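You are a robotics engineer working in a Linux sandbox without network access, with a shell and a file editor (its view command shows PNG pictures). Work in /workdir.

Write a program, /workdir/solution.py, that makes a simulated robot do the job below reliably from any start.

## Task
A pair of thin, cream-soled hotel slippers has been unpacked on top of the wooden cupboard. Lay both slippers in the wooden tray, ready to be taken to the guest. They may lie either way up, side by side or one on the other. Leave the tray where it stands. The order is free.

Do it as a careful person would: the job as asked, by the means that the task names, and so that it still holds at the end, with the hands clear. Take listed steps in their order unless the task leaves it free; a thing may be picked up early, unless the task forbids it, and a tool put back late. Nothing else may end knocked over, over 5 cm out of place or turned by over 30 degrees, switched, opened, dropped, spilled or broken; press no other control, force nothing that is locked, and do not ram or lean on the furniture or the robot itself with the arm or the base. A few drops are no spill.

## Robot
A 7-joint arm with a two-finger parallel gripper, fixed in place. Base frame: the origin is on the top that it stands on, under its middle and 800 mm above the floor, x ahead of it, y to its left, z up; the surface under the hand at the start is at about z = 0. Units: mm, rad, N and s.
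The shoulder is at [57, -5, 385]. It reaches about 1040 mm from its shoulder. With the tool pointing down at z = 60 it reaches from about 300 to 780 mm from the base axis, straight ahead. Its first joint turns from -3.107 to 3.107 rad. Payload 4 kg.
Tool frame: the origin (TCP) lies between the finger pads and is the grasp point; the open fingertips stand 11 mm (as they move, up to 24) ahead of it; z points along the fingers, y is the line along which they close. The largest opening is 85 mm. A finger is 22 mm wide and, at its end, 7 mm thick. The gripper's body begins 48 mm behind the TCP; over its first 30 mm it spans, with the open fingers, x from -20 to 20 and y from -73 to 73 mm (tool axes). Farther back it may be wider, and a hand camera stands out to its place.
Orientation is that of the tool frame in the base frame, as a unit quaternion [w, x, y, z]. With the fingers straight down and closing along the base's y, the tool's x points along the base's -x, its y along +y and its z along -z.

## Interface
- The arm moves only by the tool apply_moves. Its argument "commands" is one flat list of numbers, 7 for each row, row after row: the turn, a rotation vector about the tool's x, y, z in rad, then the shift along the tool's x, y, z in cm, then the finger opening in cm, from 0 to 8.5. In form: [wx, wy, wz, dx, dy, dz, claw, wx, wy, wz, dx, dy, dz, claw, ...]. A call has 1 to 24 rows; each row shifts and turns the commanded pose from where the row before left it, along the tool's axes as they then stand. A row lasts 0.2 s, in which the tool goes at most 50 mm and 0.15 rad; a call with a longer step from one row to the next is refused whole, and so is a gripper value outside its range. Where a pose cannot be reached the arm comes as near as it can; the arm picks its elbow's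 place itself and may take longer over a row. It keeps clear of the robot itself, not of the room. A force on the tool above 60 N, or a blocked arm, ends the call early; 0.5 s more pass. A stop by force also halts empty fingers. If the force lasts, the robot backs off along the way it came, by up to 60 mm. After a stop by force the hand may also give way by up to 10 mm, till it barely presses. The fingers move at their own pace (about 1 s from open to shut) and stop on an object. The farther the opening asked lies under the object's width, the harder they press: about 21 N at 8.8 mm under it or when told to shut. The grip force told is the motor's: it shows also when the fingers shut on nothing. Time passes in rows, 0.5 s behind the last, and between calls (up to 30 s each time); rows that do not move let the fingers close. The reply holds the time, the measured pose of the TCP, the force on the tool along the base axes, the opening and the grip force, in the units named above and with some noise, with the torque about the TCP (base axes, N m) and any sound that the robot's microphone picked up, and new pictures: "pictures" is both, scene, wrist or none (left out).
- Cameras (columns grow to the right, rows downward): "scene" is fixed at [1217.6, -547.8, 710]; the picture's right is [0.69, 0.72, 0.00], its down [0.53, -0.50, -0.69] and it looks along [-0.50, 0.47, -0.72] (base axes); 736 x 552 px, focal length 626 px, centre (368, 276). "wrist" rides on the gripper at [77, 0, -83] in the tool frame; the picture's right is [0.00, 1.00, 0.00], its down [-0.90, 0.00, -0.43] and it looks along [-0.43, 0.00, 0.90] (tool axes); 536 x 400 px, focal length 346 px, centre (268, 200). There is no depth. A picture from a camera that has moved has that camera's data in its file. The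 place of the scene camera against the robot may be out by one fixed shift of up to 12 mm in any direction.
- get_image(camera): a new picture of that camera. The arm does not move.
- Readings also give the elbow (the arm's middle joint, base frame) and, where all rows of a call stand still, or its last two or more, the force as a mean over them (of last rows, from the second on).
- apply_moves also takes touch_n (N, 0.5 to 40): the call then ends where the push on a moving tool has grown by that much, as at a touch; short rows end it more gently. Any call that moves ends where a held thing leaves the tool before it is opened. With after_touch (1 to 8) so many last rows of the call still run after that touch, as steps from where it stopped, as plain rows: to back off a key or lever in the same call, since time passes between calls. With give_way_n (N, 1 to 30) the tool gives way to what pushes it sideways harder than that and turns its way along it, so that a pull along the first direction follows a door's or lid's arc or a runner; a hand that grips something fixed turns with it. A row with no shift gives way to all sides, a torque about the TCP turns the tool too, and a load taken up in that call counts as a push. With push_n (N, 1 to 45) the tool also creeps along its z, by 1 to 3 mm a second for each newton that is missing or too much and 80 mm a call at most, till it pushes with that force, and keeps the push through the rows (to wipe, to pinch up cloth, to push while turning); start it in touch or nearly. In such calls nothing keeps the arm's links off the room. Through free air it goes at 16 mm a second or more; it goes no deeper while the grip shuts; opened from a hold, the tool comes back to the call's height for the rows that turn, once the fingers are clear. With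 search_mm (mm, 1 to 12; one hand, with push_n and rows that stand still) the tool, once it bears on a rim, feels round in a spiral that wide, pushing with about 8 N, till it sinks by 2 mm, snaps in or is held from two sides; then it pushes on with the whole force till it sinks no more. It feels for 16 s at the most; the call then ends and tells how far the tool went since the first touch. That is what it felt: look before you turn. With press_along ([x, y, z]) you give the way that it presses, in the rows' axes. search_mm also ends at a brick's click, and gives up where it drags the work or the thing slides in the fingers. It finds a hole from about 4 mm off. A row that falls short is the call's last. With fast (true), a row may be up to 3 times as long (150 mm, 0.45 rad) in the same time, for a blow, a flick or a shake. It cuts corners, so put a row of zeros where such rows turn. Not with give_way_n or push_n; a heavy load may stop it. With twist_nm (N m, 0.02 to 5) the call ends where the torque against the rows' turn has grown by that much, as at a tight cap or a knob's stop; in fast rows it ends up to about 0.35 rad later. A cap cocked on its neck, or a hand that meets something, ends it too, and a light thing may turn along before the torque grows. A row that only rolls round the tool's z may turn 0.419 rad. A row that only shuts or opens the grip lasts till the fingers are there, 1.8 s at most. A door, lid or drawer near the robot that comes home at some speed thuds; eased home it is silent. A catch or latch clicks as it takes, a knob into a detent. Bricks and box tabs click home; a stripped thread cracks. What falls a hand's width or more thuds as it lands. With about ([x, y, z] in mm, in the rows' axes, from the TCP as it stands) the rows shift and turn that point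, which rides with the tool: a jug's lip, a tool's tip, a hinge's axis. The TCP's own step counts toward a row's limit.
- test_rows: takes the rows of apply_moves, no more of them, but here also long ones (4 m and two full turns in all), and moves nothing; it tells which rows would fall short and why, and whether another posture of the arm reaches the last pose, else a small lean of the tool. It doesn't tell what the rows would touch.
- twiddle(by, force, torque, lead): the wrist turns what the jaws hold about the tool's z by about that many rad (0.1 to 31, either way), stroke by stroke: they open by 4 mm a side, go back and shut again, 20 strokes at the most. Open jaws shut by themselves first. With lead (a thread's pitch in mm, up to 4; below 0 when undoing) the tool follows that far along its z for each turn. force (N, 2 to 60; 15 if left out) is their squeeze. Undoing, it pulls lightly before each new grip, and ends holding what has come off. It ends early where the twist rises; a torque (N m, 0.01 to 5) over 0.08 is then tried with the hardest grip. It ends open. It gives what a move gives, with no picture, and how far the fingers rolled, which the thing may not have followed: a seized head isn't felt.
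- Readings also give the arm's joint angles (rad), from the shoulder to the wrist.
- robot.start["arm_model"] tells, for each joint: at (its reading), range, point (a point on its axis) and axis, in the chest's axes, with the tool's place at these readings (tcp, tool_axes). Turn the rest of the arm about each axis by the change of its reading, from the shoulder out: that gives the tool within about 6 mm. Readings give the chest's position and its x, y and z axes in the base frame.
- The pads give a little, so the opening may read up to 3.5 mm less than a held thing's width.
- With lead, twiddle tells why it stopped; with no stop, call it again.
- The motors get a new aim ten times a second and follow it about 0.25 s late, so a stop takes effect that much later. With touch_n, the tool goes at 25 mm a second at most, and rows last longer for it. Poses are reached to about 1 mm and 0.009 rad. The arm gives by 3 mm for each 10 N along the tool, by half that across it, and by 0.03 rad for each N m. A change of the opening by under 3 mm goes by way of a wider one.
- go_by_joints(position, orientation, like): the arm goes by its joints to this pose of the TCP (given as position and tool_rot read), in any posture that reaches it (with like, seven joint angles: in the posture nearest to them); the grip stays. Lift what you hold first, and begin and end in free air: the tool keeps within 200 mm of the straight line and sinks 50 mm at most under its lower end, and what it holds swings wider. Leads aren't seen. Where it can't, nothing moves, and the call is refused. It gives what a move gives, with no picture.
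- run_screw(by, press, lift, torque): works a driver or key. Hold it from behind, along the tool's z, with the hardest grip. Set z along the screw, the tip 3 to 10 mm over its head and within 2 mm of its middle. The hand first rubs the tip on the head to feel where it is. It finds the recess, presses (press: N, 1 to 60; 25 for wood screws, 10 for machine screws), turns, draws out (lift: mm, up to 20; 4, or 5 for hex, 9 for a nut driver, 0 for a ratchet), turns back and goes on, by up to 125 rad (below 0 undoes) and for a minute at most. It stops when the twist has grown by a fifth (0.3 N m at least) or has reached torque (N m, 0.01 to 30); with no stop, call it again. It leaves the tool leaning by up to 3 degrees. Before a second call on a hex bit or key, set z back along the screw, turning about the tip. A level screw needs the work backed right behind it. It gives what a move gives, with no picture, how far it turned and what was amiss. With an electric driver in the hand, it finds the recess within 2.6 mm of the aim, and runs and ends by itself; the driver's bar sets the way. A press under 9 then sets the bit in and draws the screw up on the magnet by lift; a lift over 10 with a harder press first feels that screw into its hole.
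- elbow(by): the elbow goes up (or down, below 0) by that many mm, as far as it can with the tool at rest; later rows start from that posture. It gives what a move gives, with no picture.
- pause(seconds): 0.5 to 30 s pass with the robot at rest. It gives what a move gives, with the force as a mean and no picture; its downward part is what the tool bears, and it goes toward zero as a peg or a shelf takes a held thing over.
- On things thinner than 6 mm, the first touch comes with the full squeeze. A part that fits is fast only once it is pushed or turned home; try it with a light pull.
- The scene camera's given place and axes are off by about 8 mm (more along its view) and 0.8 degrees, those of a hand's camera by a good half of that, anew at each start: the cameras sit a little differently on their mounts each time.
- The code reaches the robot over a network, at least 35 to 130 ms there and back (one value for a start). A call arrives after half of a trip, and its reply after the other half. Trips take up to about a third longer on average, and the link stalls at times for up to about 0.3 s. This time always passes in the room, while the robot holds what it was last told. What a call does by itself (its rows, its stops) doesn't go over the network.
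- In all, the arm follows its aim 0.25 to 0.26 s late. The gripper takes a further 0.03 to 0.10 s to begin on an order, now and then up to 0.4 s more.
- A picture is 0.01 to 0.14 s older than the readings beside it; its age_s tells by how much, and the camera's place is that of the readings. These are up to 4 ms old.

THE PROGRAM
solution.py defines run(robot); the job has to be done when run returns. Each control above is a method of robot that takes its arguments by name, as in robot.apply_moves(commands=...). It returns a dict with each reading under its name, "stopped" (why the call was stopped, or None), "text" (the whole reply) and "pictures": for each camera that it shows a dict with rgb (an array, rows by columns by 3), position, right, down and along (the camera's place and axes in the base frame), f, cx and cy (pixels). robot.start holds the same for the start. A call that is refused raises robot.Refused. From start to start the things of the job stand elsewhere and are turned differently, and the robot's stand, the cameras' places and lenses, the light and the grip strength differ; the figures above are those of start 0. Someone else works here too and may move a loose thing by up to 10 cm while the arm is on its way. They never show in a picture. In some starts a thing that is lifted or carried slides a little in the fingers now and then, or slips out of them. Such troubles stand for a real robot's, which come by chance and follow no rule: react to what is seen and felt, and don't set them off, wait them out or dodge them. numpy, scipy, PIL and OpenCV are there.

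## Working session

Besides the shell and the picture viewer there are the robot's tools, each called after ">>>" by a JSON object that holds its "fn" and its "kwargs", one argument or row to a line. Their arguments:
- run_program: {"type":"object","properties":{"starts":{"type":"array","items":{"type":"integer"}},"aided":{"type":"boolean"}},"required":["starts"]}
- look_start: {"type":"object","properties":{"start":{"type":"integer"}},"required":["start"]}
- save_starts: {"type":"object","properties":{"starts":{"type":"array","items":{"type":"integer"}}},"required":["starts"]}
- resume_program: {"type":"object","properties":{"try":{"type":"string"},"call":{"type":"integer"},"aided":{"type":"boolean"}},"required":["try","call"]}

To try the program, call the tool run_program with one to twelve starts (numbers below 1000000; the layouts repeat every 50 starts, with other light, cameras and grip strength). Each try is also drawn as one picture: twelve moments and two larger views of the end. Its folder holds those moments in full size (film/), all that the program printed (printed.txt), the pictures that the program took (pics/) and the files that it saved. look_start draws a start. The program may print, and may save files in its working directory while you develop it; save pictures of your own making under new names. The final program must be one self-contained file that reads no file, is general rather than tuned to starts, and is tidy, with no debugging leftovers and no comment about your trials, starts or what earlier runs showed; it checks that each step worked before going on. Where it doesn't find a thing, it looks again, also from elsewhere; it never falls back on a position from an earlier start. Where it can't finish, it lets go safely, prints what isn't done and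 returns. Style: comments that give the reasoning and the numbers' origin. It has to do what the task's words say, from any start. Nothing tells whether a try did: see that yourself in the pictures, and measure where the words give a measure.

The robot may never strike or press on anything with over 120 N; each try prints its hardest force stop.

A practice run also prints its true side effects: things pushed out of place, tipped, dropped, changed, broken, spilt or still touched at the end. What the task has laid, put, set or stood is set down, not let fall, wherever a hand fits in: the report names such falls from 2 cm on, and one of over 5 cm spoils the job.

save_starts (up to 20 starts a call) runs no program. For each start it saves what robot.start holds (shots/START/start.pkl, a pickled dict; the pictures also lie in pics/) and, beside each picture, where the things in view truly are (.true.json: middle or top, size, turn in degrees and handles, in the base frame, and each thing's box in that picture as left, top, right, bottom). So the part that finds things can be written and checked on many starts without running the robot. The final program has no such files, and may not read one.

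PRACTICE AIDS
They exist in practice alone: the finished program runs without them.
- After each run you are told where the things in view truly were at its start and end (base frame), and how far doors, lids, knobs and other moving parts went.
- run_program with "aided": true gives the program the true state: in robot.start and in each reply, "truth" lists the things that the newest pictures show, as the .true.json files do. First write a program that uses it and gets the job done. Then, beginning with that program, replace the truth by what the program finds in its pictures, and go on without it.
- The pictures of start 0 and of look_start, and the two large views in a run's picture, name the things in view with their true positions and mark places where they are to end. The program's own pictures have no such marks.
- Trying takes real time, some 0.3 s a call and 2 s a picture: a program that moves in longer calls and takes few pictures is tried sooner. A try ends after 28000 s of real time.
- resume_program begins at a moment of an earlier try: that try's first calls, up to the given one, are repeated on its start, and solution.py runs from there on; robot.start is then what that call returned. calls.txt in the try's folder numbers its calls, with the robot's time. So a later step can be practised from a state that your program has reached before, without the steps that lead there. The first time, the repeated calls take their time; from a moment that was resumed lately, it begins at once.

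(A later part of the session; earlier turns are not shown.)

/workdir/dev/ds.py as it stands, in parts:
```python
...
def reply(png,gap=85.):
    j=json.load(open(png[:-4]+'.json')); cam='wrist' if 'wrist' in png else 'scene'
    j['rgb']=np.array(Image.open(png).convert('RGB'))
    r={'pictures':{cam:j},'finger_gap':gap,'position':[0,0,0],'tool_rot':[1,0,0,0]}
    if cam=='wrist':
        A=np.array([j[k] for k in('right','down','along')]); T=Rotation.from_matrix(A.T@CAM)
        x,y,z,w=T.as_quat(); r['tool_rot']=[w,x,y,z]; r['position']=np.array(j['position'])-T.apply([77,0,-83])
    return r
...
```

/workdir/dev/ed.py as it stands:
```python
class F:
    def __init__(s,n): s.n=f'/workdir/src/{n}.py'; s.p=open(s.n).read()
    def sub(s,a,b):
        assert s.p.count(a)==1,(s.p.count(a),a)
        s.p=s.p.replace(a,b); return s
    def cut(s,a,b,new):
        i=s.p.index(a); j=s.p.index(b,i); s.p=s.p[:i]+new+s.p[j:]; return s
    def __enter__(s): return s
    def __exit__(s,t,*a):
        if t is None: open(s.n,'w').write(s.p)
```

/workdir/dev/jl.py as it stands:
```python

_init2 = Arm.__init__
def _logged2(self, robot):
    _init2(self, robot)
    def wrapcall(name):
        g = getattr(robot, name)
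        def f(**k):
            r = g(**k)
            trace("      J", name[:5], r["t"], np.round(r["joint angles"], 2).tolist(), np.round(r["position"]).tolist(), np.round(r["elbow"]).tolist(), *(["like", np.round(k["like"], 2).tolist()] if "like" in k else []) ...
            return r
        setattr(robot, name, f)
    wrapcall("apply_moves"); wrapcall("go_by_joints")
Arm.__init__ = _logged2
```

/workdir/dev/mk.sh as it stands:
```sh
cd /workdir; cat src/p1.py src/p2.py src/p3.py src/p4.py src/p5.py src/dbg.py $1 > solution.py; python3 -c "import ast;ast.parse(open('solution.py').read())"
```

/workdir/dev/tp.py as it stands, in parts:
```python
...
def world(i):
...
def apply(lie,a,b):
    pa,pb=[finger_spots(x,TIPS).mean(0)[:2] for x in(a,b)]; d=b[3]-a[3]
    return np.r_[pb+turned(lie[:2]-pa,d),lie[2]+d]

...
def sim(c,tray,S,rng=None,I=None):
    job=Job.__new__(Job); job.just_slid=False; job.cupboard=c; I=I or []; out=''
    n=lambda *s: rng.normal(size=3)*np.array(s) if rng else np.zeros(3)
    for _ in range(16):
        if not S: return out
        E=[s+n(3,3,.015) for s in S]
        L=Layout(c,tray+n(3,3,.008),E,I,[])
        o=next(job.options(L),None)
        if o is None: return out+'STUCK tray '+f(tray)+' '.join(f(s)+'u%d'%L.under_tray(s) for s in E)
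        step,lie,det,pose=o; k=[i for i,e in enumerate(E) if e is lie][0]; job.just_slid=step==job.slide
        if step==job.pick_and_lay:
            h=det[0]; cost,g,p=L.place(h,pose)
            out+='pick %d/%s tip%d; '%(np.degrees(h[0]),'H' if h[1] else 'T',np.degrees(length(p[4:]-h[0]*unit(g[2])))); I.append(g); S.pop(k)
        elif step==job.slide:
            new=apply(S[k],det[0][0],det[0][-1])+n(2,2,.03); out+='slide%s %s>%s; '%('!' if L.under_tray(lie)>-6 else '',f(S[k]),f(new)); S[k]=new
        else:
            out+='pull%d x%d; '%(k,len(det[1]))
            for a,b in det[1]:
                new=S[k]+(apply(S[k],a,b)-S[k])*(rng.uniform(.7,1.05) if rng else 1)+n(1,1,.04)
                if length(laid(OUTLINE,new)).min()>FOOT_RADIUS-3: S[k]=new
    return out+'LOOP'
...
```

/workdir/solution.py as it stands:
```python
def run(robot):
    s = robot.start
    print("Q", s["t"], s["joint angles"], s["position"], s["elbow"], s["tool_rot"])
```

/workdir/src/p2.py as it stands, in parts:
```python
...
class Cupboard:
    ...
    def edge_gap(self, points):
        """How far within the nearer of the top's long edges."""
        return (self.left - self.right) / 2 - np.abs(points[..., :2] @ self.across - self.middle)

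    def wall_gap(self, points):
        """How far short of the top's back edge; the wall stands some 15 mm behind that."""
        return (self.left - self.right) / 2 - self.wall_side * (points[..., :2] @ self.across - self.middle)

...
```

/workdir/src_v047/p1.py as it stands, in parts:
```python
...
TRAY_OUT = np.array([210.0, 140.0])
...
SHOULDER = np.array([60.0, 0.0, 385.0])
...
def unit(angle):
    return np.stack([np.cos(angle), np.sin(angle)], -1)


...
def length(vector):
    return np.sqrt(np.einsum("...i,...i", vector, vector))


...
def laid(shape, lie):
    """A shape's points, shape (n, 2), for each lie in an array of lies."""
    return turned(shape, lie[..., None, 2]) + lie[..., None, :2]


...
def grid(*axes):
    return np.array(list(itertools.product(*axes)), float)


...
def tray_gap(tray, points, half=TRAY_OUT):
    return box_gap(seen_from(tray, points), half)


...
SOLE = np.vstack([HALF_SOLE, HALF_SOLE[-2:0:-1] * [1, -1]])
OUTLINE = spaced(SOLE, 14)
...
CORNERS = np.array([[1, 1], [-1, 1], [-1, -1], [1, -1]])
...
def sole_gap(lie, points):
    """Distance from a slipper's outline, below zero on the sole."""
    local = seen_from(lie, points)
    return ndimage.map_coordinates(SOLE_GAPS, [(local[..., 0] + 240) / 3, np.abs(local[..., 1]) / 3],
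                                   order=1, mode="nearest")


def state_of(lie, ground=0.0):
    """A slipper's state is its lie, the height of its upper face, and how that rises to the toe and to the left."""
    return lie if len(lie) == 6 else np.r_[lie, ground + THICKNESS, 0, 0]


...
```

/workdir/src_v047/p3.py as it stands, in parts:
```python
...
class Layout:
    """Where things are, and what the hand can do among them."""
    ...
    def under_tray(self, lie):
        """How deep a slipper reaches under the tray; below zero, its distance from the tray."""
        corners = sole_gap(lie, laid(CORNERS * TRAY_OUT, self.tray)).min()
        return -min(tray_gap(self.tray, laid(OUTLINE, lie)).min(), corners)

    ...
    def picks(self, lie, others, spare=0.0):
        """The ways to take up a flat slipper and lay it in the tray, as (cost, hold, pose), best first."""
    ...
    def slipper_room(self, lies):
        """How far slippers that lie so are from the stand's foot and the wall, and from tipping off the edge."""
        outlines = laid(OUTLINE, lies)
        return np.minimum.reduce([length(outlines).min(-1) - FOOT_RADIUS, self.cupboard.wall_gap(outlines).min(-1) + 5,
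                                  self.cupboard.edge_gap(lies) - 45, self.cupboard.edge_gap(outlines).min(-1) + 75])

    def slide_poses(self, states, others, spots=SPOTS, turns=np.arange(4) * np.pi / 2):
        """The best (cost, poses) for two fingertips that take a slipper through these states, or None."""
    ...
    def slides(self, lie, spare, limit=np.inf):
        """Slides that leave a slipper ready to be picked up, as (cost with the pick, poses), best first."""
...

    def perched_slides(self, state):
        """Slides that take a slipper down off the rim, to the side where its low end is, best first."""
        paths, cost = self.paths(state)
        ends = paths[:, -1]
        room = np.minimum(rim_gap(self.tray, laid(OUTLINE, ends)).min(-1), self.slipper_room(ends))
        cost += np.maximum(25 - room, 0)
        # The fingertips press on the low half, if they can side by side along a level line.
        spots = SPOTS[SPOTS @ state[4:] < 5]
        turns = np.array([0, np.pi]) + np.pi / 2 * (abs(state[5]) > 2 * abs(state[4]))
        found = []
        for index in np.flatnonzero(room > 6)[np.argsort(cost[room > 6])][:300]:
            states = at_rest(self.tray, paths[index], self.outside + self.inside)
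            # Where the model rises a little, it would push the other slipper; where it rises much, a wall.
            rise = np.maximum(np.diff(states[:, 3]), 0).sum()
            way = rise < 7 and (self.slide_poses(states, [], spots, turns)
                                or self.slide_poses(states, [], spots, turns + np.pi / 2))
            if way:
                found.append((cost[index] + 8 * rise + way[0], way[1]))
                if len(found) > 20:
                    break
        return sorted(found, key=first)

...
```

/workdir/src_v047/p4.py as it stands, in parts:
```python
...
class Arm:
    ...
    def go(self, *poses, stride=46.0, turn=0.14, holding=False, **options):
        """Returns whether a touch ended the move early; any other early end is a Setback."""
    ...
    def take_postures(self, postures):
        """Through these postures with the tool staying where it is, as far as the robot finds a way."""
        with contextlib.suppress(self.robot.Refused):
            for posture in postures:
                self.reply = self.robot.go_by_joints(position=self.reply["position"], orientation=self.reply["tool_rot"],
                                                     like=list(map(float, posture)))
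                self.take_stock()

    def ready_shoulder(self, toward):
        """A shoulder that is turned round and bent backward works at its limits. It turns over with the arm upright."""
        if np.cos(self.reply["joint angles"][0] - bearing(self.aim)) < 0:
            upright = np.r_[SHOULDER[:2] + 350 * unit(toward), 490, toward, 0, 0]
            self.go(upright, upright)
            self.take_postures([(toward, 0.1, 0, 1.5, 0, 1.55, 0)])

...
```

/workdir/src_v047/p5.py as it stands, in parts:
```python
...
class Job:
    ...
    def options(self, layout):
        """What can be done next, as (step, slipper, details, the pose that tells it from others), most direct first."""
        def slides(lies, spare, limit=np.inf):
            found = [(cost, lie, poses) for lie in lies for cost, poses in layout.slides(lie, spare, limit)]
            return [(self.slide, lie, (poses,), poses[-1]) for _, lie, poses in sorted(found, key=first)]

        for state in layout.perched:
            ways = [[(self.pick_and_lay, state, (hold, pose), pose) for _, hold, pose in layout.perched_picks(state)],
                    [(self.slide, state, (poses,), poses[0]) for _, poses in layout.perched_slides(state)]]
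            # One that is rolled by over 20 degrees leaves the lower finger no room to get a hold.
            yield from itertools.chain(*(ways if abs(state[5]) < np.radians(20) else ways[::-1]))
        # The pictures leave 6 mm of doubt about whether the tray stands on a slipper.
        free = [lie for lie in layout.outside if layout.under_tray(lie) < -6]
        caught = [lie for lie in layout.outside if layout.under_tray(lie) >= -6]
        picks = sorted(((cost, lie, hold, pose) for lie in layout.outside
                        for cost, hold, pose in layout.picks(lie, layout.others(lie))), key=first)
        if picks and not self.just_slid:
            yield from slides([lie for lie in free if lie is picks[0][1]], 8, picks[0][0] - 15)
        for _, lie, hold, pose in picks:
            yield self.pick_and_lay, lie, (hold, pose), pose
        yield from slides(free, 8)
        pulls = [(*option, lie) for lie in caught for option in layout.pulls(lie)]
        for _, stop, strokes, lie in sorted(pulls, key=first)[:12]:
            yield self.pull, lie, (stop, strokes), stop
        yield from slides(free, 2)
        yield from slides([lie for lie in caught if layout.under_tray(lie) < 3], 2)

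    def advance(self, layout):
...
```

>>> {"fn": "resume_program", "kwargs": {
  "try": "050_start347",
  "call": 123
}}

```text
start 347: the program ran to its end; ended at 226 s after 0 calls; force stops 0; side effects: none; picture: runs/055_start347/film.png
truly, at the start (base frame, mm): grey-edged slipper middle [269.0, -33.0, 6.0]; tea tray top [553.0, 53.0, 12.0], turned 136.0 degrees; grey-edged slipper middle [181.0, 108.0, 6.0]; wooden tray middle [553.0, 53.0, 34.0], turned 136.0 degrees
truly, at the end (base frame, mm): grey-edged slipper middle [556.0, 59.0, 15.0]; tea tray top [552.0, 50.0, 9.0], turned 137.0 degrees; grey-edged slipper middle [236.0, 60.0, 6.0]; wooden tray middle [552.0, 50.0, 31.0], turned 137.0 degrees; top amenity cupboard drawer middle [500.0, 4.0, -170.0], slid to 0.0 (shut 0.0, open 308.0)
truly, parts that move: top amenity cupboard drawer slides from 0 (shut) to 308 (open) mm: 0 at the start, 0 to 0 on the way, 0 at the end
Q 225.6 [0.419, 0.649, 0.548, 2.475, 2.1, -0.29, -1.292] [304.5, -15.7, 110.8] [296.7, 100.4, 720.0] [0.02, 0.924, 0.379, -0.04]
```

>>> {"fn": "resume_program", "kwargs": {
  "try": "050_start347",
  "call": 133
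}}

```text
start 347: the program ran to its end; ended at 241 s after 0 calls; force stops 0; side effects: none; picture: runs/056_start347/film.png
truly, at the start (base frame, mm): grey-edged slipper middle [269.0, -33.0, 6.0]; tea tray top [553.0, 53.0, 12.0], turned 136.0 degrees; grey-edged slipper middle [181.0, 108.0, 6.0]; wooden tray middle [553.0, 53.0, 34.0], turned 136.0 degrees
truly, at the end (base frame, mm): grey-edged slipper middle [556.0, 59.0, 15.0]; tea tray top [552.0, 50.0, 9.0], turned 137.0 degrees; grey-edged slipper middle [236.0, 60.0, 6.0]; wooden tray middle [552.0, 50.0, 31.0], turned 137.0 degrees
truly, parts that move: top amenity cupboard drawer slides from 0 (shut) to 308 (open) mm: 0 at the start, 0 to 0 on the way, 0 at the end
Q 241.1 [0.449, 0.773, 0.976, 0.815, 2.494, -1.737, -2.829] [647.6, 62.3, 434.2] [332.6, 121.3, 682.8] [-0.002, 0.999, 0.05, 0.022]
```

>>> {"fn": "resume_program", "kwargs": {
  "try": "050_start347",
  "call": 143
}}

```text
start 347: the program ran to its end; ended at 258 s after 0 calls; force stops 0; side effects: spare grey upper is still touched; picture: runs/057_start347/film.png
truly, at the start (base frame, mm): grey-edged slipper middle [269.0, -33.0, 6.0]; tea tray top [553.0, 53.0, 12.0], turned 136.0 degrees; grey-edged slipper middle [181.0, 108.0, 6.0]; wooden tray middle [553.0, 53.0, 34.0], turned 136.0 degrees
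truly, at the end (base frame, mm): grey-edged slipper middle [556.0, 59.0, 15.0]; tea tray top [552.0, 50.0, 9.0], turned 137.0 degrees; grey-edged slipper middle [227.0, 68.0, 17.0]; wooden tray middle [552.0, 50.0, 31.0], turned 137.0 degrees; top amenity cupboard drawer middle [500.0, 4.0, -170.0], slid to 0.0 (shut 0.0, open 308.0)
truly, parts that move: top amenity cupboard drawer slides from 0 (shut) to 308 (open) mm: 0 at the start, 0 to 0 on the way, 0 at the end
Q 257.8 [0.454, 1.047, 0.763, 2.501, 1.243, -0.686, -1.939] [314.3, -22.6, 34.4] [393.6, 153.3, 591.8] [-0.001, 0.926, -0.377, 0.0]
```

```bash
cd /workdir && grep -l "wrist \[" runs/0[34]*/trace.txt | head; for t in $(grep -l "^level" runs/0[34]*/trace.txt | head -2); do echo $t; cut -c1-200 $t; done; grep -n "ready_shoulder" -A8 src/p4.py
```

```text
runs/041_start1000/trace.txt
runs/041_start133/trace.txt
runs/041_start1000/trace.txt
start [ 2.3 -0.8  1.7  1.7  0.8  1.4  2.4] [497.8  -4.6 340.6   3.1   0.   -0. ]
down [ 1.8 -0.1  2.3  1.5  0.1  1.6 -0. ] [ 366.8 -167.6  490.1   -0.5    0.     0. ] 6.6
   std [-0.4  0.1  0.1  1.5 -0.   1.6  0. ] 13.2 stray 25.0 None t: 13.2|position: [366.7, -167.8, 490.1]|tool_rot: [-0.002, 0.969, -0.248, 0.002]|contact_force: [0.
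   shoulder [-0.3  0.1  0.2  1.5 -0.   1.6  0. ] 20.9 stray 1.0 None t: 20.9|position: [366.8, -168.0, 490.0]|tool_rot: [-0.002, 0.969, -0.248, 0.004]|contact_force: [-0
   std [-0.5  0.1  0.   1.5 -0.   1.6  0. ] 22.2 stray 1.0 None t: 22.2|position: [366.8, -168.1, 490.0]|tool_rot: [-0.002, 0.969, -0.248, 0.003]|contact_force: [0.
 REFUSED it found no way there; nothing moved
   wrist refused it found no way there; nothing moved
   std [-0.5  0.1  0.   1.5 -0.   1.6  0. ] 23.0 stray 1.0 None t: 23.0|position: [366.8, -168.0, 490.1]|tool_rot: [-0.002, 0.969, -0.248, 0.003]|contact_force: [0.
level [-0.5  0.1  0.1  1.5 -0.   0.3  0. ] [ 628.  -311.5  717.8   -0.5    1.1   -0.6] 25.8
   std [-0.5  0.1  0.1  1.5 -0.   0.3  0. ] 26.6 stray 1.0 None t: 26.6|position: [628.0, -311.4, 717.6]|tool_rot: [0.15, 0.772, -0.198, 0.586]|contact_force: [-0.5
   shoulder [-0.4  0.1  0.1  1.5 -0.1  0.3  0.1] 34.2 stray 1.0 None t: 34.2|position: [628.2, -311.7, 717.4]|tool_rot: [0.15, 0.771, -0.199, 0.586]|contact_force: [0.4,
   std [-0.5  0.1  0.   1.5 -0.   0.3  0. ] 35.3 stray 2.0 None t: 35.3|position: [628.0, -311.9, 717.6]|tool_rot: [0.151, 0.771, -0.199, 0.586]|contact_force: [0.1
   wrist [-0.1  0.1  0.4  1.5  2.9 -0.3 -3. ] 44.8 stray 79.0 None t: 44.8|position: [627.7, -311.9, 717.1]|tool_rot: [0.149, 0.77, -0.2, 0.587]|contact_force: [-0.6, 
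   std [-0.5  0.1  0.   1.5 -0.   0.3  0. ] 54.2 stray 77.0 None t: 54.2|position: [627.8, -311.9, 717.2]|tool_rot: [0.15, 0.77, -0.199, 0.587]|contact_force: [-0.2,
runs/041_start133/trace.txt
start [ 2.3 -0.9  1.5  1.7  0.9  1.5  2.3] [497.1  11.3 340.2   3.1   0.    0. ]
down [ 1.6 -0.1  2.1  1.5  0.1  1.5 -0.1] [ 366.7 -168.   488.8   -0.5    0.    -0. ] 6.8
   std [-0.5  0.1  0.   1.5  0.   1.5  0. ] 13.1 stray 26.0 None t: 13.1|position: [367.0, -168.2, 488.8]|tool_rot: [0.002, 0.969, -0.249, 0.003]|contact_force: [-0.
   shoulder [-0.2  0.1  0.4  1.5 -0.   1.5  0. ] 20.8 stray 1.0 None t: 20.8|position: [367.1, -167.9, 488.7]|tool_rot: [0.001, 0.968, -0.249, 0.003]|contact_force: [-0.
   std [-0.4  0.1  0.1  1.5 -0.   1.5  0. ] 22.5 stray 1.0 None t: 22.5|position: [367.2, -168.0, 488.7]|tool_rot: [0.001, 0.968, -0.249, 0.003]|contact_force: [-0.
 REFUSED it found no way there; nothing moved
   wrist refused it found no way there; nothing moved
   std [-0.4  0.1  0.1  1.5 -0.   1.5  0. ] 23.3 stray 1.0 None t: 23.3|position: [367.1, -167.9, 488.8]|tool_rot: [0.001, 0.968, -0.249, 0.003]|contact_force: [0.0
level [-0.4  0.1  0.1  1.5 -0.1  0.3  0.1] [ 628.8 -311.2  716.6   -0.5    1.1   -0.6] 26.1
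   std [-0.4  0.1  0.1  1.5 -0.1  0.3  0.1] 26.9 stray 1.0 None t: 26.9|position: [628.9, -311.2, 716.7]|tool_rot: [0.15, 0.771, -0.196, 0.586]|contact_force: [-0.6
   shoulder [-0.3  0.1  0.3  1.5 -0.1  0.3  0.1] 34.5 stray 1.0 None t: 34.5|position: [629.0, -311.1, 716.6]|tool_rot: [0.151, 0.772, -0.198, 0.586]|contact_force: [-0.
   std [-0.5  0.1 -0.   1.5  0.   0.3  0. ] 35.9 stray 1.0 None t: 35.9|position: [628.7, -311.6, 716.7]|tool_rot: [0.151, 0.772, -0.198, 0.586]|contact_force: [-0.
   wrist [-0.1  0.1  0.4  1.5  2.9 -0.3 -3. ] 45.3 stray 78.0 None t: 45.3|position: [628.6, -311.6, 716.5]|tool_rot: [0.151, 0.77, -0.198, 0.588]|contact_force: [-0.1
   std [-0.6  0.1 -0.1  1.5  0.   0.2 -0. ] 54.8 stray 76.0 None t: 54.8|position: [628.8, -311.5, 716.7]|tool_rot: [0.151, 0.77, -0.198, 0.588]|contact_force: [-0.5
149:    def ready_shoulder(self, toward):
150-        """A shoulder that is turned round and bent backward works at its limits. It turns over with the arm upright."""
151-        if np.cos(self.reply["joint angles"][0] - bearing(self.aim)) < 0:
152-            upright = np.r_[SHOULDER[:2] + 350 * unit(toward), 490, toward, 0, 0]
153-            self.go(upright, upright)
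154-            self.take_postures([(toward, 0.1, 0, 1.5, 0, 1.55, 0)])
155-
156-    def ready_elbow(self, poses, cupboard):
157-        """In free air: swing the elbow to where it will pass the room's wall on the way through these poses."""
```

```bash
cd /workdir && cd dev && python3 - <<'E'
from ed import F
with F('p4') as f:
    f.sub('''    def ready_elbow(self, poses, cupboard):''','''    def ready_wrist(self, toward):
        """Close to the base the wrist passes through straight, and may come out bent backward and near its limits.

        The arm would then swing its elbow about by itself. The wrist turns over with the hand in line with the forearm.
        """
        if self.reply["joint angles"][5] < 0:
            level = np.r_[SHOULDER[:2] + 650 * unit(toward), 715, toward, 1.3 * unit(toward)]
            self.go(upright_pose(toward), level, level)
            self.take_postures([(toward, 0.1, 0, 1.5, 0, 0.25, 0)])
            self.go(upright_pose(toward), upright_pose(toward))

    def ready_elbow(self, poses, cupboard):''')
    f.sub('''            upright = np.r_[SHOULDER[:2] + 350 * unit(toward), 490, toward, 0, 0]
            self.go(upright, upright)
''','''            self.go(upright_pose(toward), upright_pose(toward))
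''')
    f.sub('''def view_pose(spot, height):''','''def upright_pose(toward):
    """The pose with the upper arm upright, the forearm level and the hand hanging down."""
    return np.r_[SHOULDER[:2] + 350 * unit(toward), 490, toward, 0, 0]


def view_pose(spot, height):''')
with F('p2') as f:
    f.sub('''    def wall_pixels(self, view):''','''    def open_side(self):
        """A heading that leads well away from the wall."""
        return self.angle - 0.5 * self.wall_side

    def wall_pixels(self, view):''')
with F('p5') as f:
    f.sub("self.arm.ready_shoulder(self.cupboard.angle - 0.5 * self.cupboard.wall_side)","self.arm.ready_shoulder(self.cupboard.open_side())")
    f.sub('''False if there is none."""
''','''False if there is none."""
        self.arm.ready_wrist(self.cupboard.open_side())
''')
E
cd .. && tail -8 dev/tp.py; nproc; sh dev/mk.sh dev/jl.py
```

```text
                new=S[k]+(apply(S[k],a,b)-S[k])*(rng.uniform(.7,1.05) if rng else 1)+n(1,1,.04)
                if length(laid(OUTLINE,new)).min()>FOOT_RADIUS-3: S[k]=new
    return out+'LOOP'
if __name__=='__main__':
  seed=int(sys.argv[1])
  for i in map(int,sys.argv[2:]) if sys.argv[2:] else range(50):
    c,tray,S=world(i); t0=time.time()
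    print(i,sim(c,tray,S,np.random.default_rng(seed*100+i) if seed else None),'%.0fs'%(time.time()-t0),flush=True)
2
```

>>> {"fn": "resume_program", "kwargs": {
  "try": "050_start347",
  "call": 130
}}

```text
start 347: the program crashed; ended at 236 s after 1 calls; force stops 0; side effects: none; picture: runs/058_start347/film.png
truly, at the start (base frame, mm): grey-edged slipper middle [269.0, -33.0, 6.0]; tea tray top [553.0, 53.0, 12.0], turned 136.0 degrees; grey-edged slipper middle [181.0, 108.0, 6.0]; wooden tray middle [553.0, 53.0, 34.0], turned 136.0 degrees
truly, at the end (base frame, mm): grey-edged slipper middle [556.0, 59.0, 15.0]; tea tray top [552.0, 50.0, 9.0], turned 137.0 degrees; grey-edged slipper middle [236.0, 60.0, 6.0]; wooden tray middle [552.0, 50.0, 31.0], turned 137.0 degrees
truly, parts that move: top amenity cupboard drawer slides from 0 (shut) to 308 (open) mm: 0 at the start, 0 to 0 on the way, 0 at the end
Traceback (most recent call last):
  File "solution.py", line 1603, in run
    Job(robot).run()
    ~~~~~~~~~~~~~~^^
  File "solution.py", line 1580, in run
    layout = self.survey(self.get_bearings() if self.white is None or self.tray is None else self.overview())
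                         ~~~~~~~~~~~~~~~~~^^
  File "solution.py", line 1229, in get_bearings
    scene = View(start, "scene")
  File "solution.py", line 190, in __init__
    picture = reply["pictures"][camera]
              ~~~~~~~~~~~~~~~~~^^^^^^^^
KeyError: 'scene'
```

```bash
cd /workdir && cat dev/jl.py > dev/jr.py && cat >> dev/jr.py <<'E'

_run = run
def run(robot):
    robot.start["pictures"] = robot.get_image(camera="scene")["pictures"]
    _run(robot)
E
sh dev/mk.sh dev/jr.py
```

```text
(no output)
```

>>> {"fn": "resume_program", "kwargs": {
  "try": "050_start347",
  "call": 130
}}

```text
start 347: the program ran to its end; ended at 330 s after 44 calls; force stops 0; side effects: none; picture: runs/059_start347/film.png
truly, at the start (base frame, mm): grey-edged slipper middle [269.0, -33.0, 6.0]; tea tray top [553.0, 53.0, 12.0], turned 136.0 degrees; grey-edged slipper middle [181.0, 108.0, 6.0]; wooden tray middle [553.0, 53.0, 34.0], turned 136.0 degrees
truly, at the end (base frame, mm): grey-edged slipper middle [555.0, 59.0, 15.0]; tea tray top [552.0, 50.0, 9.0], turned 137.0 degrees; grey-edged slipper middle [532.0, 29.0, 22.0]; wooden tray middle [552.0, 50.0, 31.0], turned 137.0 degrees
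truly, parts that move: top amenity cupboard drawer slides from 0 (shut) to 308 (open) mm: 0 at the start, 0 to 0 on the way, 0 at the end
Both slippers lie in the tray.
```

```bash
cd /workdir && cut -c1-190 runs/059_start347/trace.txt | grep -vE "^      h " | head -60
```

```text
      J apply 236.5 [0.48, 0.81, 1.13, 0.82, 2.38, -1.78, -2.78] [648.0, 63.0, 434.0] [338.0, 137.0, 672.0]
      risk 18 > 18 0 [ 0.5  0.8  1.1  0.8  2.4 -1.8 -2.8]
      J apply 240.1 [0.94, 0.48, 1.4, 1.82, 2.65, -1.28, -2.56] [438.0, -9.0, 352.0] [189.0, 155.0, 757.0]
      J apply 241.2 [0.94, 0.48, 1.4, 1.81, 2.65, -1.28, -2.56] [439.0, -9.0, 352.0] [188.0, 160.0, 755.0]
      risk 18 > 18 0 [ 0.9  0.5  1.4  1.8  2.6 -1.3 -2.6]
      J apply 243.8 [0.57, 0.76, 1.18, 1.0, 2.4, -1.67, -2.72] [632.0, 57.0, 427.0] [310.0, 151.0, 685.0]
      J apply 244.8 [0.58, 0.76, 1.18, 1.0, 2.4, -1.66, -2.71] [632.0, 57.0, 427.0] [311.0, 153.0, 688.0]
t 245 q [ 0.6  0.8  1.2  1.   2.4 -1.7 -2.7] tray (552 49 137) out (243 49 134) in (546 61 -25)
      J apply 255.2 [0.68, 0.32, 1.62, 1.51, 1.94, -0.55, -2.22] [634.0, -310.0, 720.0] [178.0, 80.0, 781.0]
      J go_by 262.5 [-0.54, 0.09, -0.04, 1.48, 0.0, 0.27, 0.0] [634.0, -310.0, 720.0] [89.0, -26.0, 805.0] like [-0.5, 0.1, 0.0, 1.5, 0.0, 0.25, 0.0]
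      J apply 265.4 [-0.52, 0.08, -0.02, 1.5, 0.0, 1.56, 0.0] [367.0, -167.0, 491.0] [88.0, -20.0, 800.0]
pick_and_lay [243.3  49.1 133.8] [313.2 -23.8  11.  -46.2  -0.    0. ]
      J apply 271.6 [-0.14, 0.63, -0.0, 2.44, 0.04, 0.07, -0.7] [328.0, -38.0, 102.0] [305.0, -38.0, 724.0]
   tray change [-0.1  0.1 -0. ] free
   close [0.4 0.6] z 10 sole 68/68
      J apply 273.5 [-0.14, 0.64, 0.0, 2.44, 0.04, 0.06, -0.7] [329.0, -38.0, 99.0] [310.0, -41.0, 724.0]
      J apply 277.1 [-0.13, 0.91, 0.01, 2.43, 0.03, -0.2, -0.69] [329.0, -36.0, 25.0] [388.0, -50.0, 644.0]
      J apply 278.1 [-0.16, 0.91, 0.0, 2.43, 0.04, -0.2, -0.68] [329.0, -40.0, 26.0] [386.0, -59.0, 643.0]
      J apply 280.4 [-0.16, 0.96, 0.0, 2.42, 0.04, -0.24, -0.68] [329.0, -41.0, 11.0] [396.0, -58.0, 625.0]
   down [ 0.3 -1.7  0.3] [0.5, -0.1, 1.6]
      J apply 282.3 [-0.1, 0.98, -0.0, 2.47, -0.01, -0.31, -0.71] [313.0, -23.0, 11.0] [407.0, -41.0, 620.0]
      J apply 283.5 [-0.1, 0.96, -0.0, 2.47, -0.01, -0.3, -0.71] [313.0, -23.0, 15.0] [404.0, -40.0, 626.0]
   gap 74.9 31.8 [0.8, -1.2, 15.8]
      J apply 285.0 [-0.1, 0.9, -0.0, 2.48, -0.01, -0.24, -0.7] [313.0, -23.0, 32.0] [383.0, -37.0, 644.0]
      J apply 286.6 [-0.09, 0.71, 0.0, 2.48, -0.02, -0.04, -0.7] [317.0, -24.0, 80.0] [335.0, -31.0, 702.0]
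      J apply 288.8 [-0.39, 0.45, -0.19, 2.26, -0.07, 0.62, -0.55] [320.0, -25.0, 179.0] [225.0, -70.0, 762.0]
      J apply 302.1 [-0.23, 0.96, -0.13, 1.09, -0.01, 1.26, -0.6] [625.0, -61.0, 178.0] [396.0, -87.0, 624.0]
   tray change [ 1.   1.  -0.4] held
      J apply 304.7 [-0.16, 0.92, -0.09, 1.39, 0.08, 0.83, -0.7] [624.0, -59.0, 122.0] [389.0, -58.0, 642.0]
      J apply 309.5 [-0.15, 1.08, -0.07, 1.39, 0.08, 0.67, -0.7] [624.0, -58.0, 30.0] [427.0, -61.0, 584.0]
   laid [ 0.3 -0.5  9.5] True [0.3, 0.4, 1.5] 71.7
      J apply 310.4 [-0.15, 1.08, -0.07, 1.4, 0.08, 0.67, -0.7] [623.0, -58.0, 31.0] [426.0, -60.0, 585.0]
      J apply 311.5 [-0.15, 1.08, -0.07, 1.39, 0.08, 0.67, -0.7] [623.0, -58.0, 31.0] [426.0, -60.0, 585.0]
   open 85.3 0.1
      J apply 313.7 [-0.16, 1.04, -0.07, 1.35, 0.08, 0.76, -0.68] [634.0, -68.0, 62.0] [416.0, -63.0, 598.0]
      J apply 315.0 [-0.15, 1.04, -0.06, 1.34, 0.08, 0.76, -0.69] [634.0, -68.0, 62.0] [416.0, -62.0, 599.0]
      J apply 316.2 [-0.16, 1.04, -0.07, 1.35, 0.08, 0.76, -0.68] [634.0, -68.0, 61.0] [419.0, -62.0, 599.0]
      J apply 317.2 [-0.16, 0.96, -0.07, 1.34, 0.07, 0.84, -0.68] [635.0, -67.0, 110.0] [400.0, -57.0, 631.0]
      J apply 320.9 [0.0, 0.7, -0.26, 0.78, 0.18, 1.64, -0.09] [648.0, 59.0, 435.0] [328.0, -6.0, 707.0]
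      J apply 322.0 [-0.0, 0.7, -0.26, 0.78, 0.18, 1.64, -0.08] [647.0, 58.0, 435.0] [328.0, -6.0, 707.0]
      J apply 324.5 [-0.09, 0.27, -0.39, 1.75, 0.11, 1.14, -0.11] [437.0, 86.0, 351.0] [167.0, -17.0, 792.0]
      J apply 325.6 [-0.09, 0.27, -0.39, 1.75, 0.11, 1.14, -0.11] [438.0, 85.0, 350.0] [171.0, -16.0, 792.0]
t 326 q [-0.1  0.3 -0.4  1.8  0.1  1.1 -0.1] tray (552 49 137) out in (538 18 137) (546 61 -25)
      J apply 329.6 [-0.09, 0.27, -0.39, 1.75, 0.11, 1.14, -0.11] [438.0, 85.0, 350.0] [171.0, -13.0, 793.0]
```

```bash
cd /workdir && cat > dev/tde.py <<'E'
import sys; A=sys.argv[1:]; sys.argv=sys.argv[:1]
src=open('dev/tp.py').read().split('if __name__')[0]
src=src.replace("new=apply(S[k],det[0][0],det[0][-1])+n(2,2,.03)","new=S[k]+(apply(S[k],det[0][0],det[0][-1])-S[k])*[1,1,rng.uniform(.65,1.02)]+n(6,6,.03)")
exec(src)
from multiprocessing import Pool
def one(a):
    seed,i=a; c,tray,S=world(i); t0=time.time(); rng=np.random.default_rng(seed*100+i)
    r=sim(c,tray+np.r_[-rng.uniform(0,15),rng.normal()*5,0],S,rng)
    return '%s %d %d %s %.0fs'%('BAD' if 'STUCK' in r or 'LOOP' in r else 'ok',seed,i,r,time.time()-t0)
with Pool(2) as P:
    for o in P.imap(one,[(s,i) for s in range(int(A[0]),int(A[1])) for i in (6,7,8,10,14,15,16,21,27,29,30,31,32,36,40,44,46,47)]): print(o,flush=True)
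E
OMP_NUM_THREADS=1 OPENBLAS_NUM_THREADS=1 python3 dev/tde.py 1 9 > tde.txt 2>&1; cut -c1-3 tde.txt | sort | uniq -c; grep BAD tde.txt
```

```text
Still running in the background as job /tmp/bash_jobs.1000/42dce4695ed1 (pid 14258).
```

```bash
cat /tmp/bash_jobs.1000/42dce4695ed1/stdout
```

```text
     11 BAD
    133 ok 
BAD 1 8 pull1 x3; pull1 x1; pick -8/H tip0; pull0 x3; pull0 x2; STUCK tray (502 58 -97)(210 -62 36)u-17 20s
BAD 1 36 pull0 x3; pull0 x3; pull0 x1; pull1 x3; slide (198 -123 5)>(264 -94 76); pick 0/H tip0; pull0 x3; STUCK tray (562 -52 176)(283 129 -159)u-13 30s
BAD 2 8 pull1 x3; pull1 x1; pick -8/H tip0; pull0 x3; pull0 x1; STUCK tray (500 50 -97)(215 -38 30)u-11 15s
BAD 2 36 pull0 x3; pull0 x3; pull0 x2; slide (188 -100 19)>(216 -70 108); pick 0/H tip0; pull0 x3; pull0 x3; pull0 x3; STUCK tray (551 -37 176)(231 -4 -132)u-7 24s
BAD 3 8 pull1 x3; pull1 x1; pick 0/H tip0; pull0 x3; pull0 x2; slide (212 -74 26)>(274 -41 74); STUCK tray (504 59 -97)(273 -38 75)u-6 19s
BAD 3 36 pull0 x3; pull0 x3; pull0 x2; slide (170 -123 17)>(236 -88 91); pick 0/H tip0; pull0 x3; pull0 x3; pull0 x1; pull0 x1; STUCK tray (549 -50 176)(264 137 -156)u-22 33s
BAD 4 8 pull1 x3; pull1 x1; pick 0/H tip0; pull0 x3; pull0 x2; STUCK tray (506 45 -97)(205 -87 29)u-25 23s
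BAD 4 36 pull0 x3; pull0 x3; pull0 x1; slide (201 -88 28)>(242 -90 94); pick 0/H tip0; pull0 x3; pull0 x3; pull0 x1; pull0 x1; STUCK tray (560 -40 176)(228 33 -129)u-21 26s
BAD 5 36 pull0 x3; pull0 x3; slide (213 -116 28)>(250 -81 89); pick 0/H tip0; pull0 x3; pull0 x3; pull0 x2; STUCK tray (560 -51 176)(289 161 -176)u-18 21s
BAD 6 8 pull1 x3; pull1 x1; pick 0/H tip0; pull0 x3; pull0 x2; STUCK tray (507 62 -97)(205 -62 29)u-22 16s
BAD 7 36 pull0 x3; pull0 x3; pull0 x2; slide (188 -105 19)>(221 -74 103); pick 0/H tip0; pull0 x3; pull0 x3; pull0 x1; STUCK tray (553 -38 176)(244 24 -128)u-7 24s
```

```bash
cd /workdir && cat > dev/stuck.py <<'E'
import sys,re; A=sys.argv[1:]; sys.argv=sys.argv[:1]
exec(open('dev/tp.py').read().split('if __name__')[0])
def cases(fn):
    for l in open(fn):
        if 'STUCK' in l:
            i=int(l.split()[2]); v=[np.array(list(map(float,m.split())))*[1,1,np.pi/180] for m in re.findall(r'\((-?\d+ -?\d+ -?\d+)\)',l.split('STUCK')[1])]
            c=world(i)[0]; yield i,c,v[0],v[1:]
def pic(c,tray,S,extra=()):
    im=np.full((400,480,3),255,np.uint8); s=1.5
    P=lambda p:np.int32(np.c_[(p[:,0]+120)/s,(300-p[:,1])/s])
    cv2.polylines(im,[P(laid(CORNERS*TRAY_OUT,tray))],True,(0,100,150),2)
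    cv2.polylines(im,[P(110*unit(np.linspace(0,6.28,40)))],True,(0,0,0),2)
    cv2.polylines(im,[P(np.array([[-115,-127],[117,-127],[117,224],[-115,224]]))],True,(150,150,150),1)
    cv2.polylines(im,[P(SHOULDER[:2]+238*unit(np.linspace(0,6.28,60)))],True,(0,0,255),1)
    for y in(c.left,c.right): cv2.polylines(im,[P(np.array([[-120,y],[700,y]]))],False,(0,0,0),1)
    for l in S: cv2.polylines(im,[P(laid(SOLE,l))],True,(200,0,0),2)
    for l,col in extra: cv2.polylines(im,[P(laid(SOLE,l))],True,col,1)
    return im
if __name__=='__main__':
  ims=[]
  for i,c,tray,S in cases(A[0]):
    L=Layout(c,tray,S,[],[]); lie=S[0]
    paths,cost=L.paths(lie); outl=laid(OUTLINE,paths)
    room=np.minimum(L.slipper_room(paths),tray_gap(tray,outl).min(-1))
    keep=(room.min(-1)>min(room[0,0]-1,8))&(room[:,-1]>8)
    pk=[k for k in np.flatnonzero(keep) if L.picks(paths[k,-1],[],2)]
    ok=[k for k in pk if L.slide_poses(np.array([state_of(on) for on in paths[k]]),[])]
    ends=[k for k in np.flatnonzero(room[:,-1]>8) if L.picks(paths[k,-1],[],2)]
    print(i,f(tray),f(lie),'room0 %.0f'%room[0,0],'keep',keep.sum(),'pickable',len(pk),'slidable',len(ok),'any ends',len(ends),'best min room',np.sort(room[ends].min(-1))[::-1][:5] if ends else '')
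    ends.sort(key=lambda k:-room[k].min())
    ims.append(pic(c,tray,S,[(paths[k,-1],(0,180,0)) for k in ends[:3]]))
  while len(ims)%4: ims.append(ims[0]*0)
  cv2.imwrite('m0.png',np.vstack([np.hstack(ims[r:r+4]) for r in range(0,len(ims),4)]))
E
python3 dev/stuck.py tde.txt
```

```text
8 (502 58 -97) (210 -62 36) room0 20 keep 181 pickable 0 slidable 0 any ends 2 best min room [-21. -26.]
36 (562 -52 176) (283 129 -159) room0 12 keep 120 pickable 0 slidable 0 any ends 2 best min room [ 6. -8.]
8 (500 50 -97) (215 -38 29) room0 6 keep 189 pickable 1 slidable 0 any ends 2 best min room [  6. -27.]
36 (551 -37 176) (231 -4 -132) room0 10 keep 228 pickable 0 slidable 0 any ends 6 best min room [-25. -27. -29. -29. -40.]
8 (504 59 -97) (273 -38 75) room0 11 keep 264 pickable 4 slidable 4 any ends 9 best min room [ 11.  11.  11.   9. -35.]
36 (549 -50 176) (264 137 -156) room0 15 keep 120 pickable 0 slidable 0 any ends 1 best min room [-3.]
8 (506 45 -97) (205 -87 29) room0 6 keep 138 pickable 0 slidable 0 any ends 5 best min room [-17. -19. -21. -28. -30.]
36 (560 -40 176) (228 33 -129) room0 14 keep 264 pickable 0 slidable 0 any ends 6 best min room [-19. -20. -22. -27. -28.]
36 (560 -51 176) (289 161 -176) room0 19 keep 85 pickable 0 slidable 0 any ends 1 best min room [4.]
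8 (507 62 -97) (205 -62 29) room0 11 keep 170 pickable 0 slidable 0 any ends 7 best min room [-20. -21. -22. -24. -26.]
36 (553 -38 176) (244 24 -128) room0 7 keep 239 pickable 0 slidable 0 any ends 7 best min room [-25. -26. -27. -38. -39.]
```

View /workdir/m0.png

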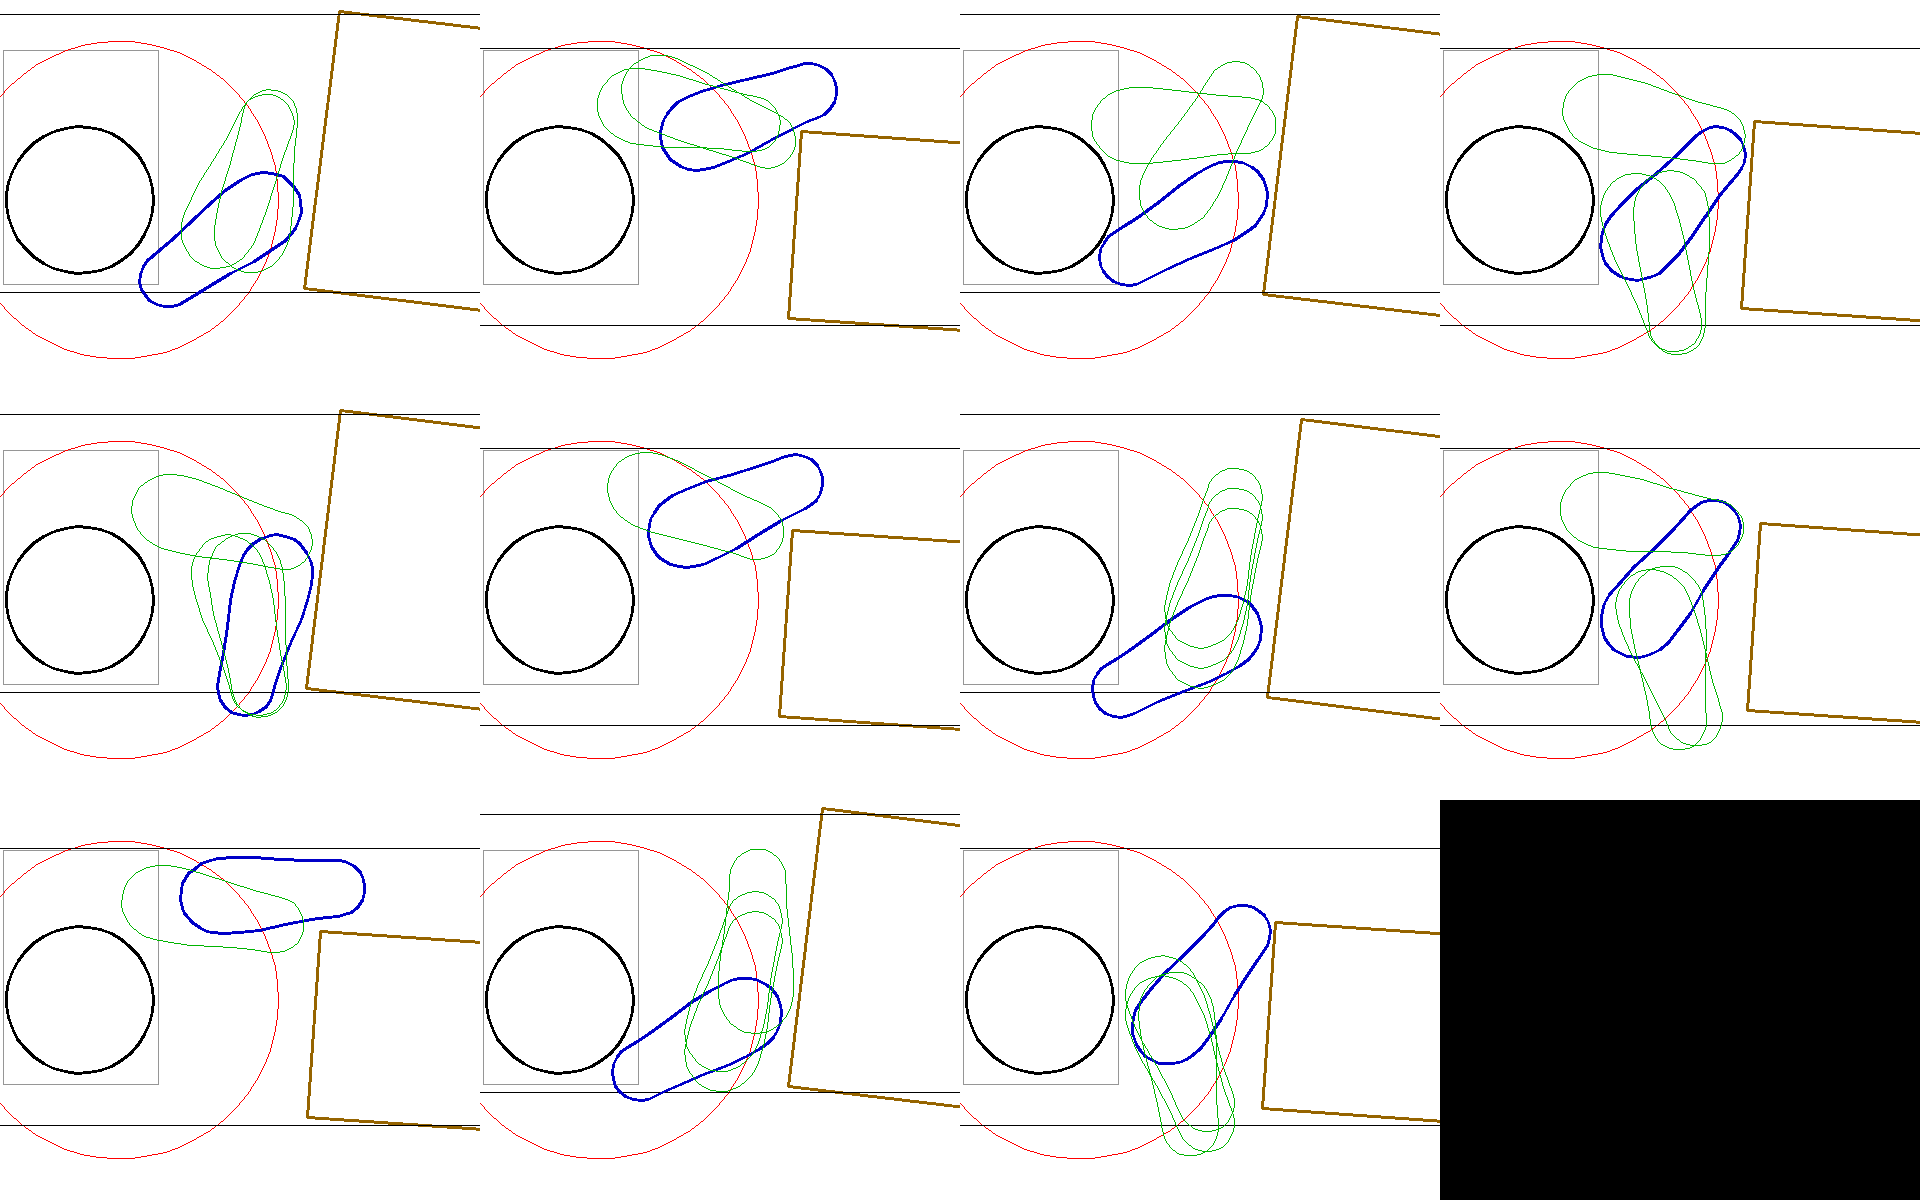

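```bash
cd /workdir && cd dev && python3 - <<'E'
from ed import F
with F('p3') as f:
    f.sub('''    def perched_slides(self, state):''','''    def winding_slides(self, lie):
        """Where no straight slide will do: the poses for as much as can be done of the shortest way round.

        A wave spreads over a lattice of lies, 10 mm and 5 degrees apart, till it meets one that can be picked up.
        """
        others, half = self.others(lie), np.array([18, 18, 36])
        lies = lie + (np.moveaxis(np.indices(2 * half + 1), 0, -1) - half) * [10, 10, np.radians(5)]
        outlines = laid(OUTLINE, lies)
        room = np.minimum.reduce([self.slipper_room(lies), tray_gap(self.tray, outlines).min(-1),
                                  *(sole_gap(other, outlines).min(-1) + 10 for other in others)])
        # Each cell's count of steps from the present lie. The lattice's border stays shut.
        free, count = ndimage.binary_erosion(np.ones_like(room)) & (room > min(room[tuple(half)] - 1, 5)), 0
        waves = np.full(room.shape, np.inf)
        waves[tuple(half)] = 0
        while (waves == count).any():
            count += 1
            waves[ndimage.maximum_filter(waves < count, 3) & free & np.isinf(waves)] = count
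        heels = lies[..., :2] + HEEL_HOLD * unit(lies[..., 2])
        # The open hand is 146 mm wide, and comes no nearer to the shoulder's axis than 150 mm.
        ends = np.argwhere(np.isfinite(waves) & (waves > 0) & (room > 8) & (self.cupboard.edge_gap(heels) > -12)
                           & (self.cupboard.wall_gap(heels) > 60) & (length(heels - SHOULDER[:2]) > 150))
        ends = ends[np.argsort(waves[tuple(ends.T)] + 0.1 * length(ends - half))]
        for spare in (8, 2):
            for end in itertools.islice((end for end in ends if self.picks(lies[tuple(end)], others, spare)), 0, 40, 4):
                cells = [end]
                while waves[tuple(cells[0])]:
                    near = np.int32(cells[0] + grid(*[(-1, 0, 1)] * 3))
                    near = near[waves[tuple(near.T)] < waves[tuple(cells[0])]]
                    cells.insert(0, near[np.argmax(np.minimum(room[tuple(near.T)], 20) - 3 * length(near - half))])
                states = np.array([state_of(lies[tuple(cell)]) for cell in cells])
                for part in {len(states), *(n for n in (len(states) // 2, len(states) // 4) if n > 4)}:
                    way = self.slide_poses(states[:part], others)
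                    if way:
                        yield way[1]
                        break

    def perched_slides(self, state):''')
    f.sub("for part in {len(states), *(n for n in (len(states) // 2, len(states) // 4) if n > 4)}:","for part in (len(states), *(n for n in (len(states) // 2, len(states) // 4) if n > 4)):")
with F('p5') as f:
    f.sub('''        yield from slides([lie for lie in caught if layout.under_tray(lie) < 3], 2)
''','''        loose = [lie for lie in caught if layout.under_tray(lie) < 3]
        yield from slides(loose, 2)
        yield from ((self.slide, lie, (poses,), poses[-1]) for lie in free + loose for poses in layout.winding_slides(lie))
''')
E
cd .. && cat > dev/stuck2.py <<'E'
import sys; B=sys.argv[1:]
exec(open('dev/stuck.py').read().split("\nif __name__=='__main__':")[0])
ims=[]
for i,c,tray,S in cases(B[0]):
    L=Layout(c,tray,S,[],[]); lie=S[0]; t0=time.time()
    p=next(L.winding_slides(lie),None)
    E=[] if p is None else [apply(lie,p[0],q) for q in p]
    print(i,f(tray),f(lie),None if p is None else (len(p),f(E[-1]),len(L.picks(E[-1],[],0)),len(L.picks(E[-1],[],8))),'%.1fs'%(time.time()-t0),flush=True)
    ims.append(pic(c,tray,S,[(e,(200,200,200)) for e in E[::2]]+[(e,(0,180,0)) for e in E[-1:]]))
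while len(ims)%4: ims.append(ims[0]*0)
cv2.imwrite('m0.png',np.vstack([np.hstack(ims[r:r+4]) for r in range(0,len(ims),4)]))
E
OMP_NUM_THREADS=1 python3 dev/stuck2.py tde.txt
```

```text
8 (502 58 -97) (210 -62 36) (14, '(209 -12 101)', 0, 0) 4.6s
36 (562 -52 176) (283 129 -159) None 8.2s
8 (500 50 -97) (215 -38 29) (15, '(285 102 75)', 2, 2) 3.3s
36 (551 -37 176) (231 -4 -132) (10, '(240 85 -137)', 0, 0) 5.2s
8 (504 59 -97) (273 -38 75) (15, '(283 101 70)', 2, 2) 6.7s
36 (549 -50 176) (264 137 -156) None 16.1s
8 (506 45 -97) (205 -87 29) (12, '(274 -47 83)', 2, 0) 5.7s
36 (560 -40 176) (228 33 -129) (15, '(207 122 171)', 2, 2) 6.4s
36 (560 -51 176) (289 161 -176) (5, '(249 160 -176)', 0, 0) 2.5s
8 (507 62 -97) (205 -62 29) (17, '(285 98 68)', 2, 2) 3.9s
36 (553 -38 176) (244 24 -128) (9, '(233 104 -148)', 0, 0) 6.6s
```

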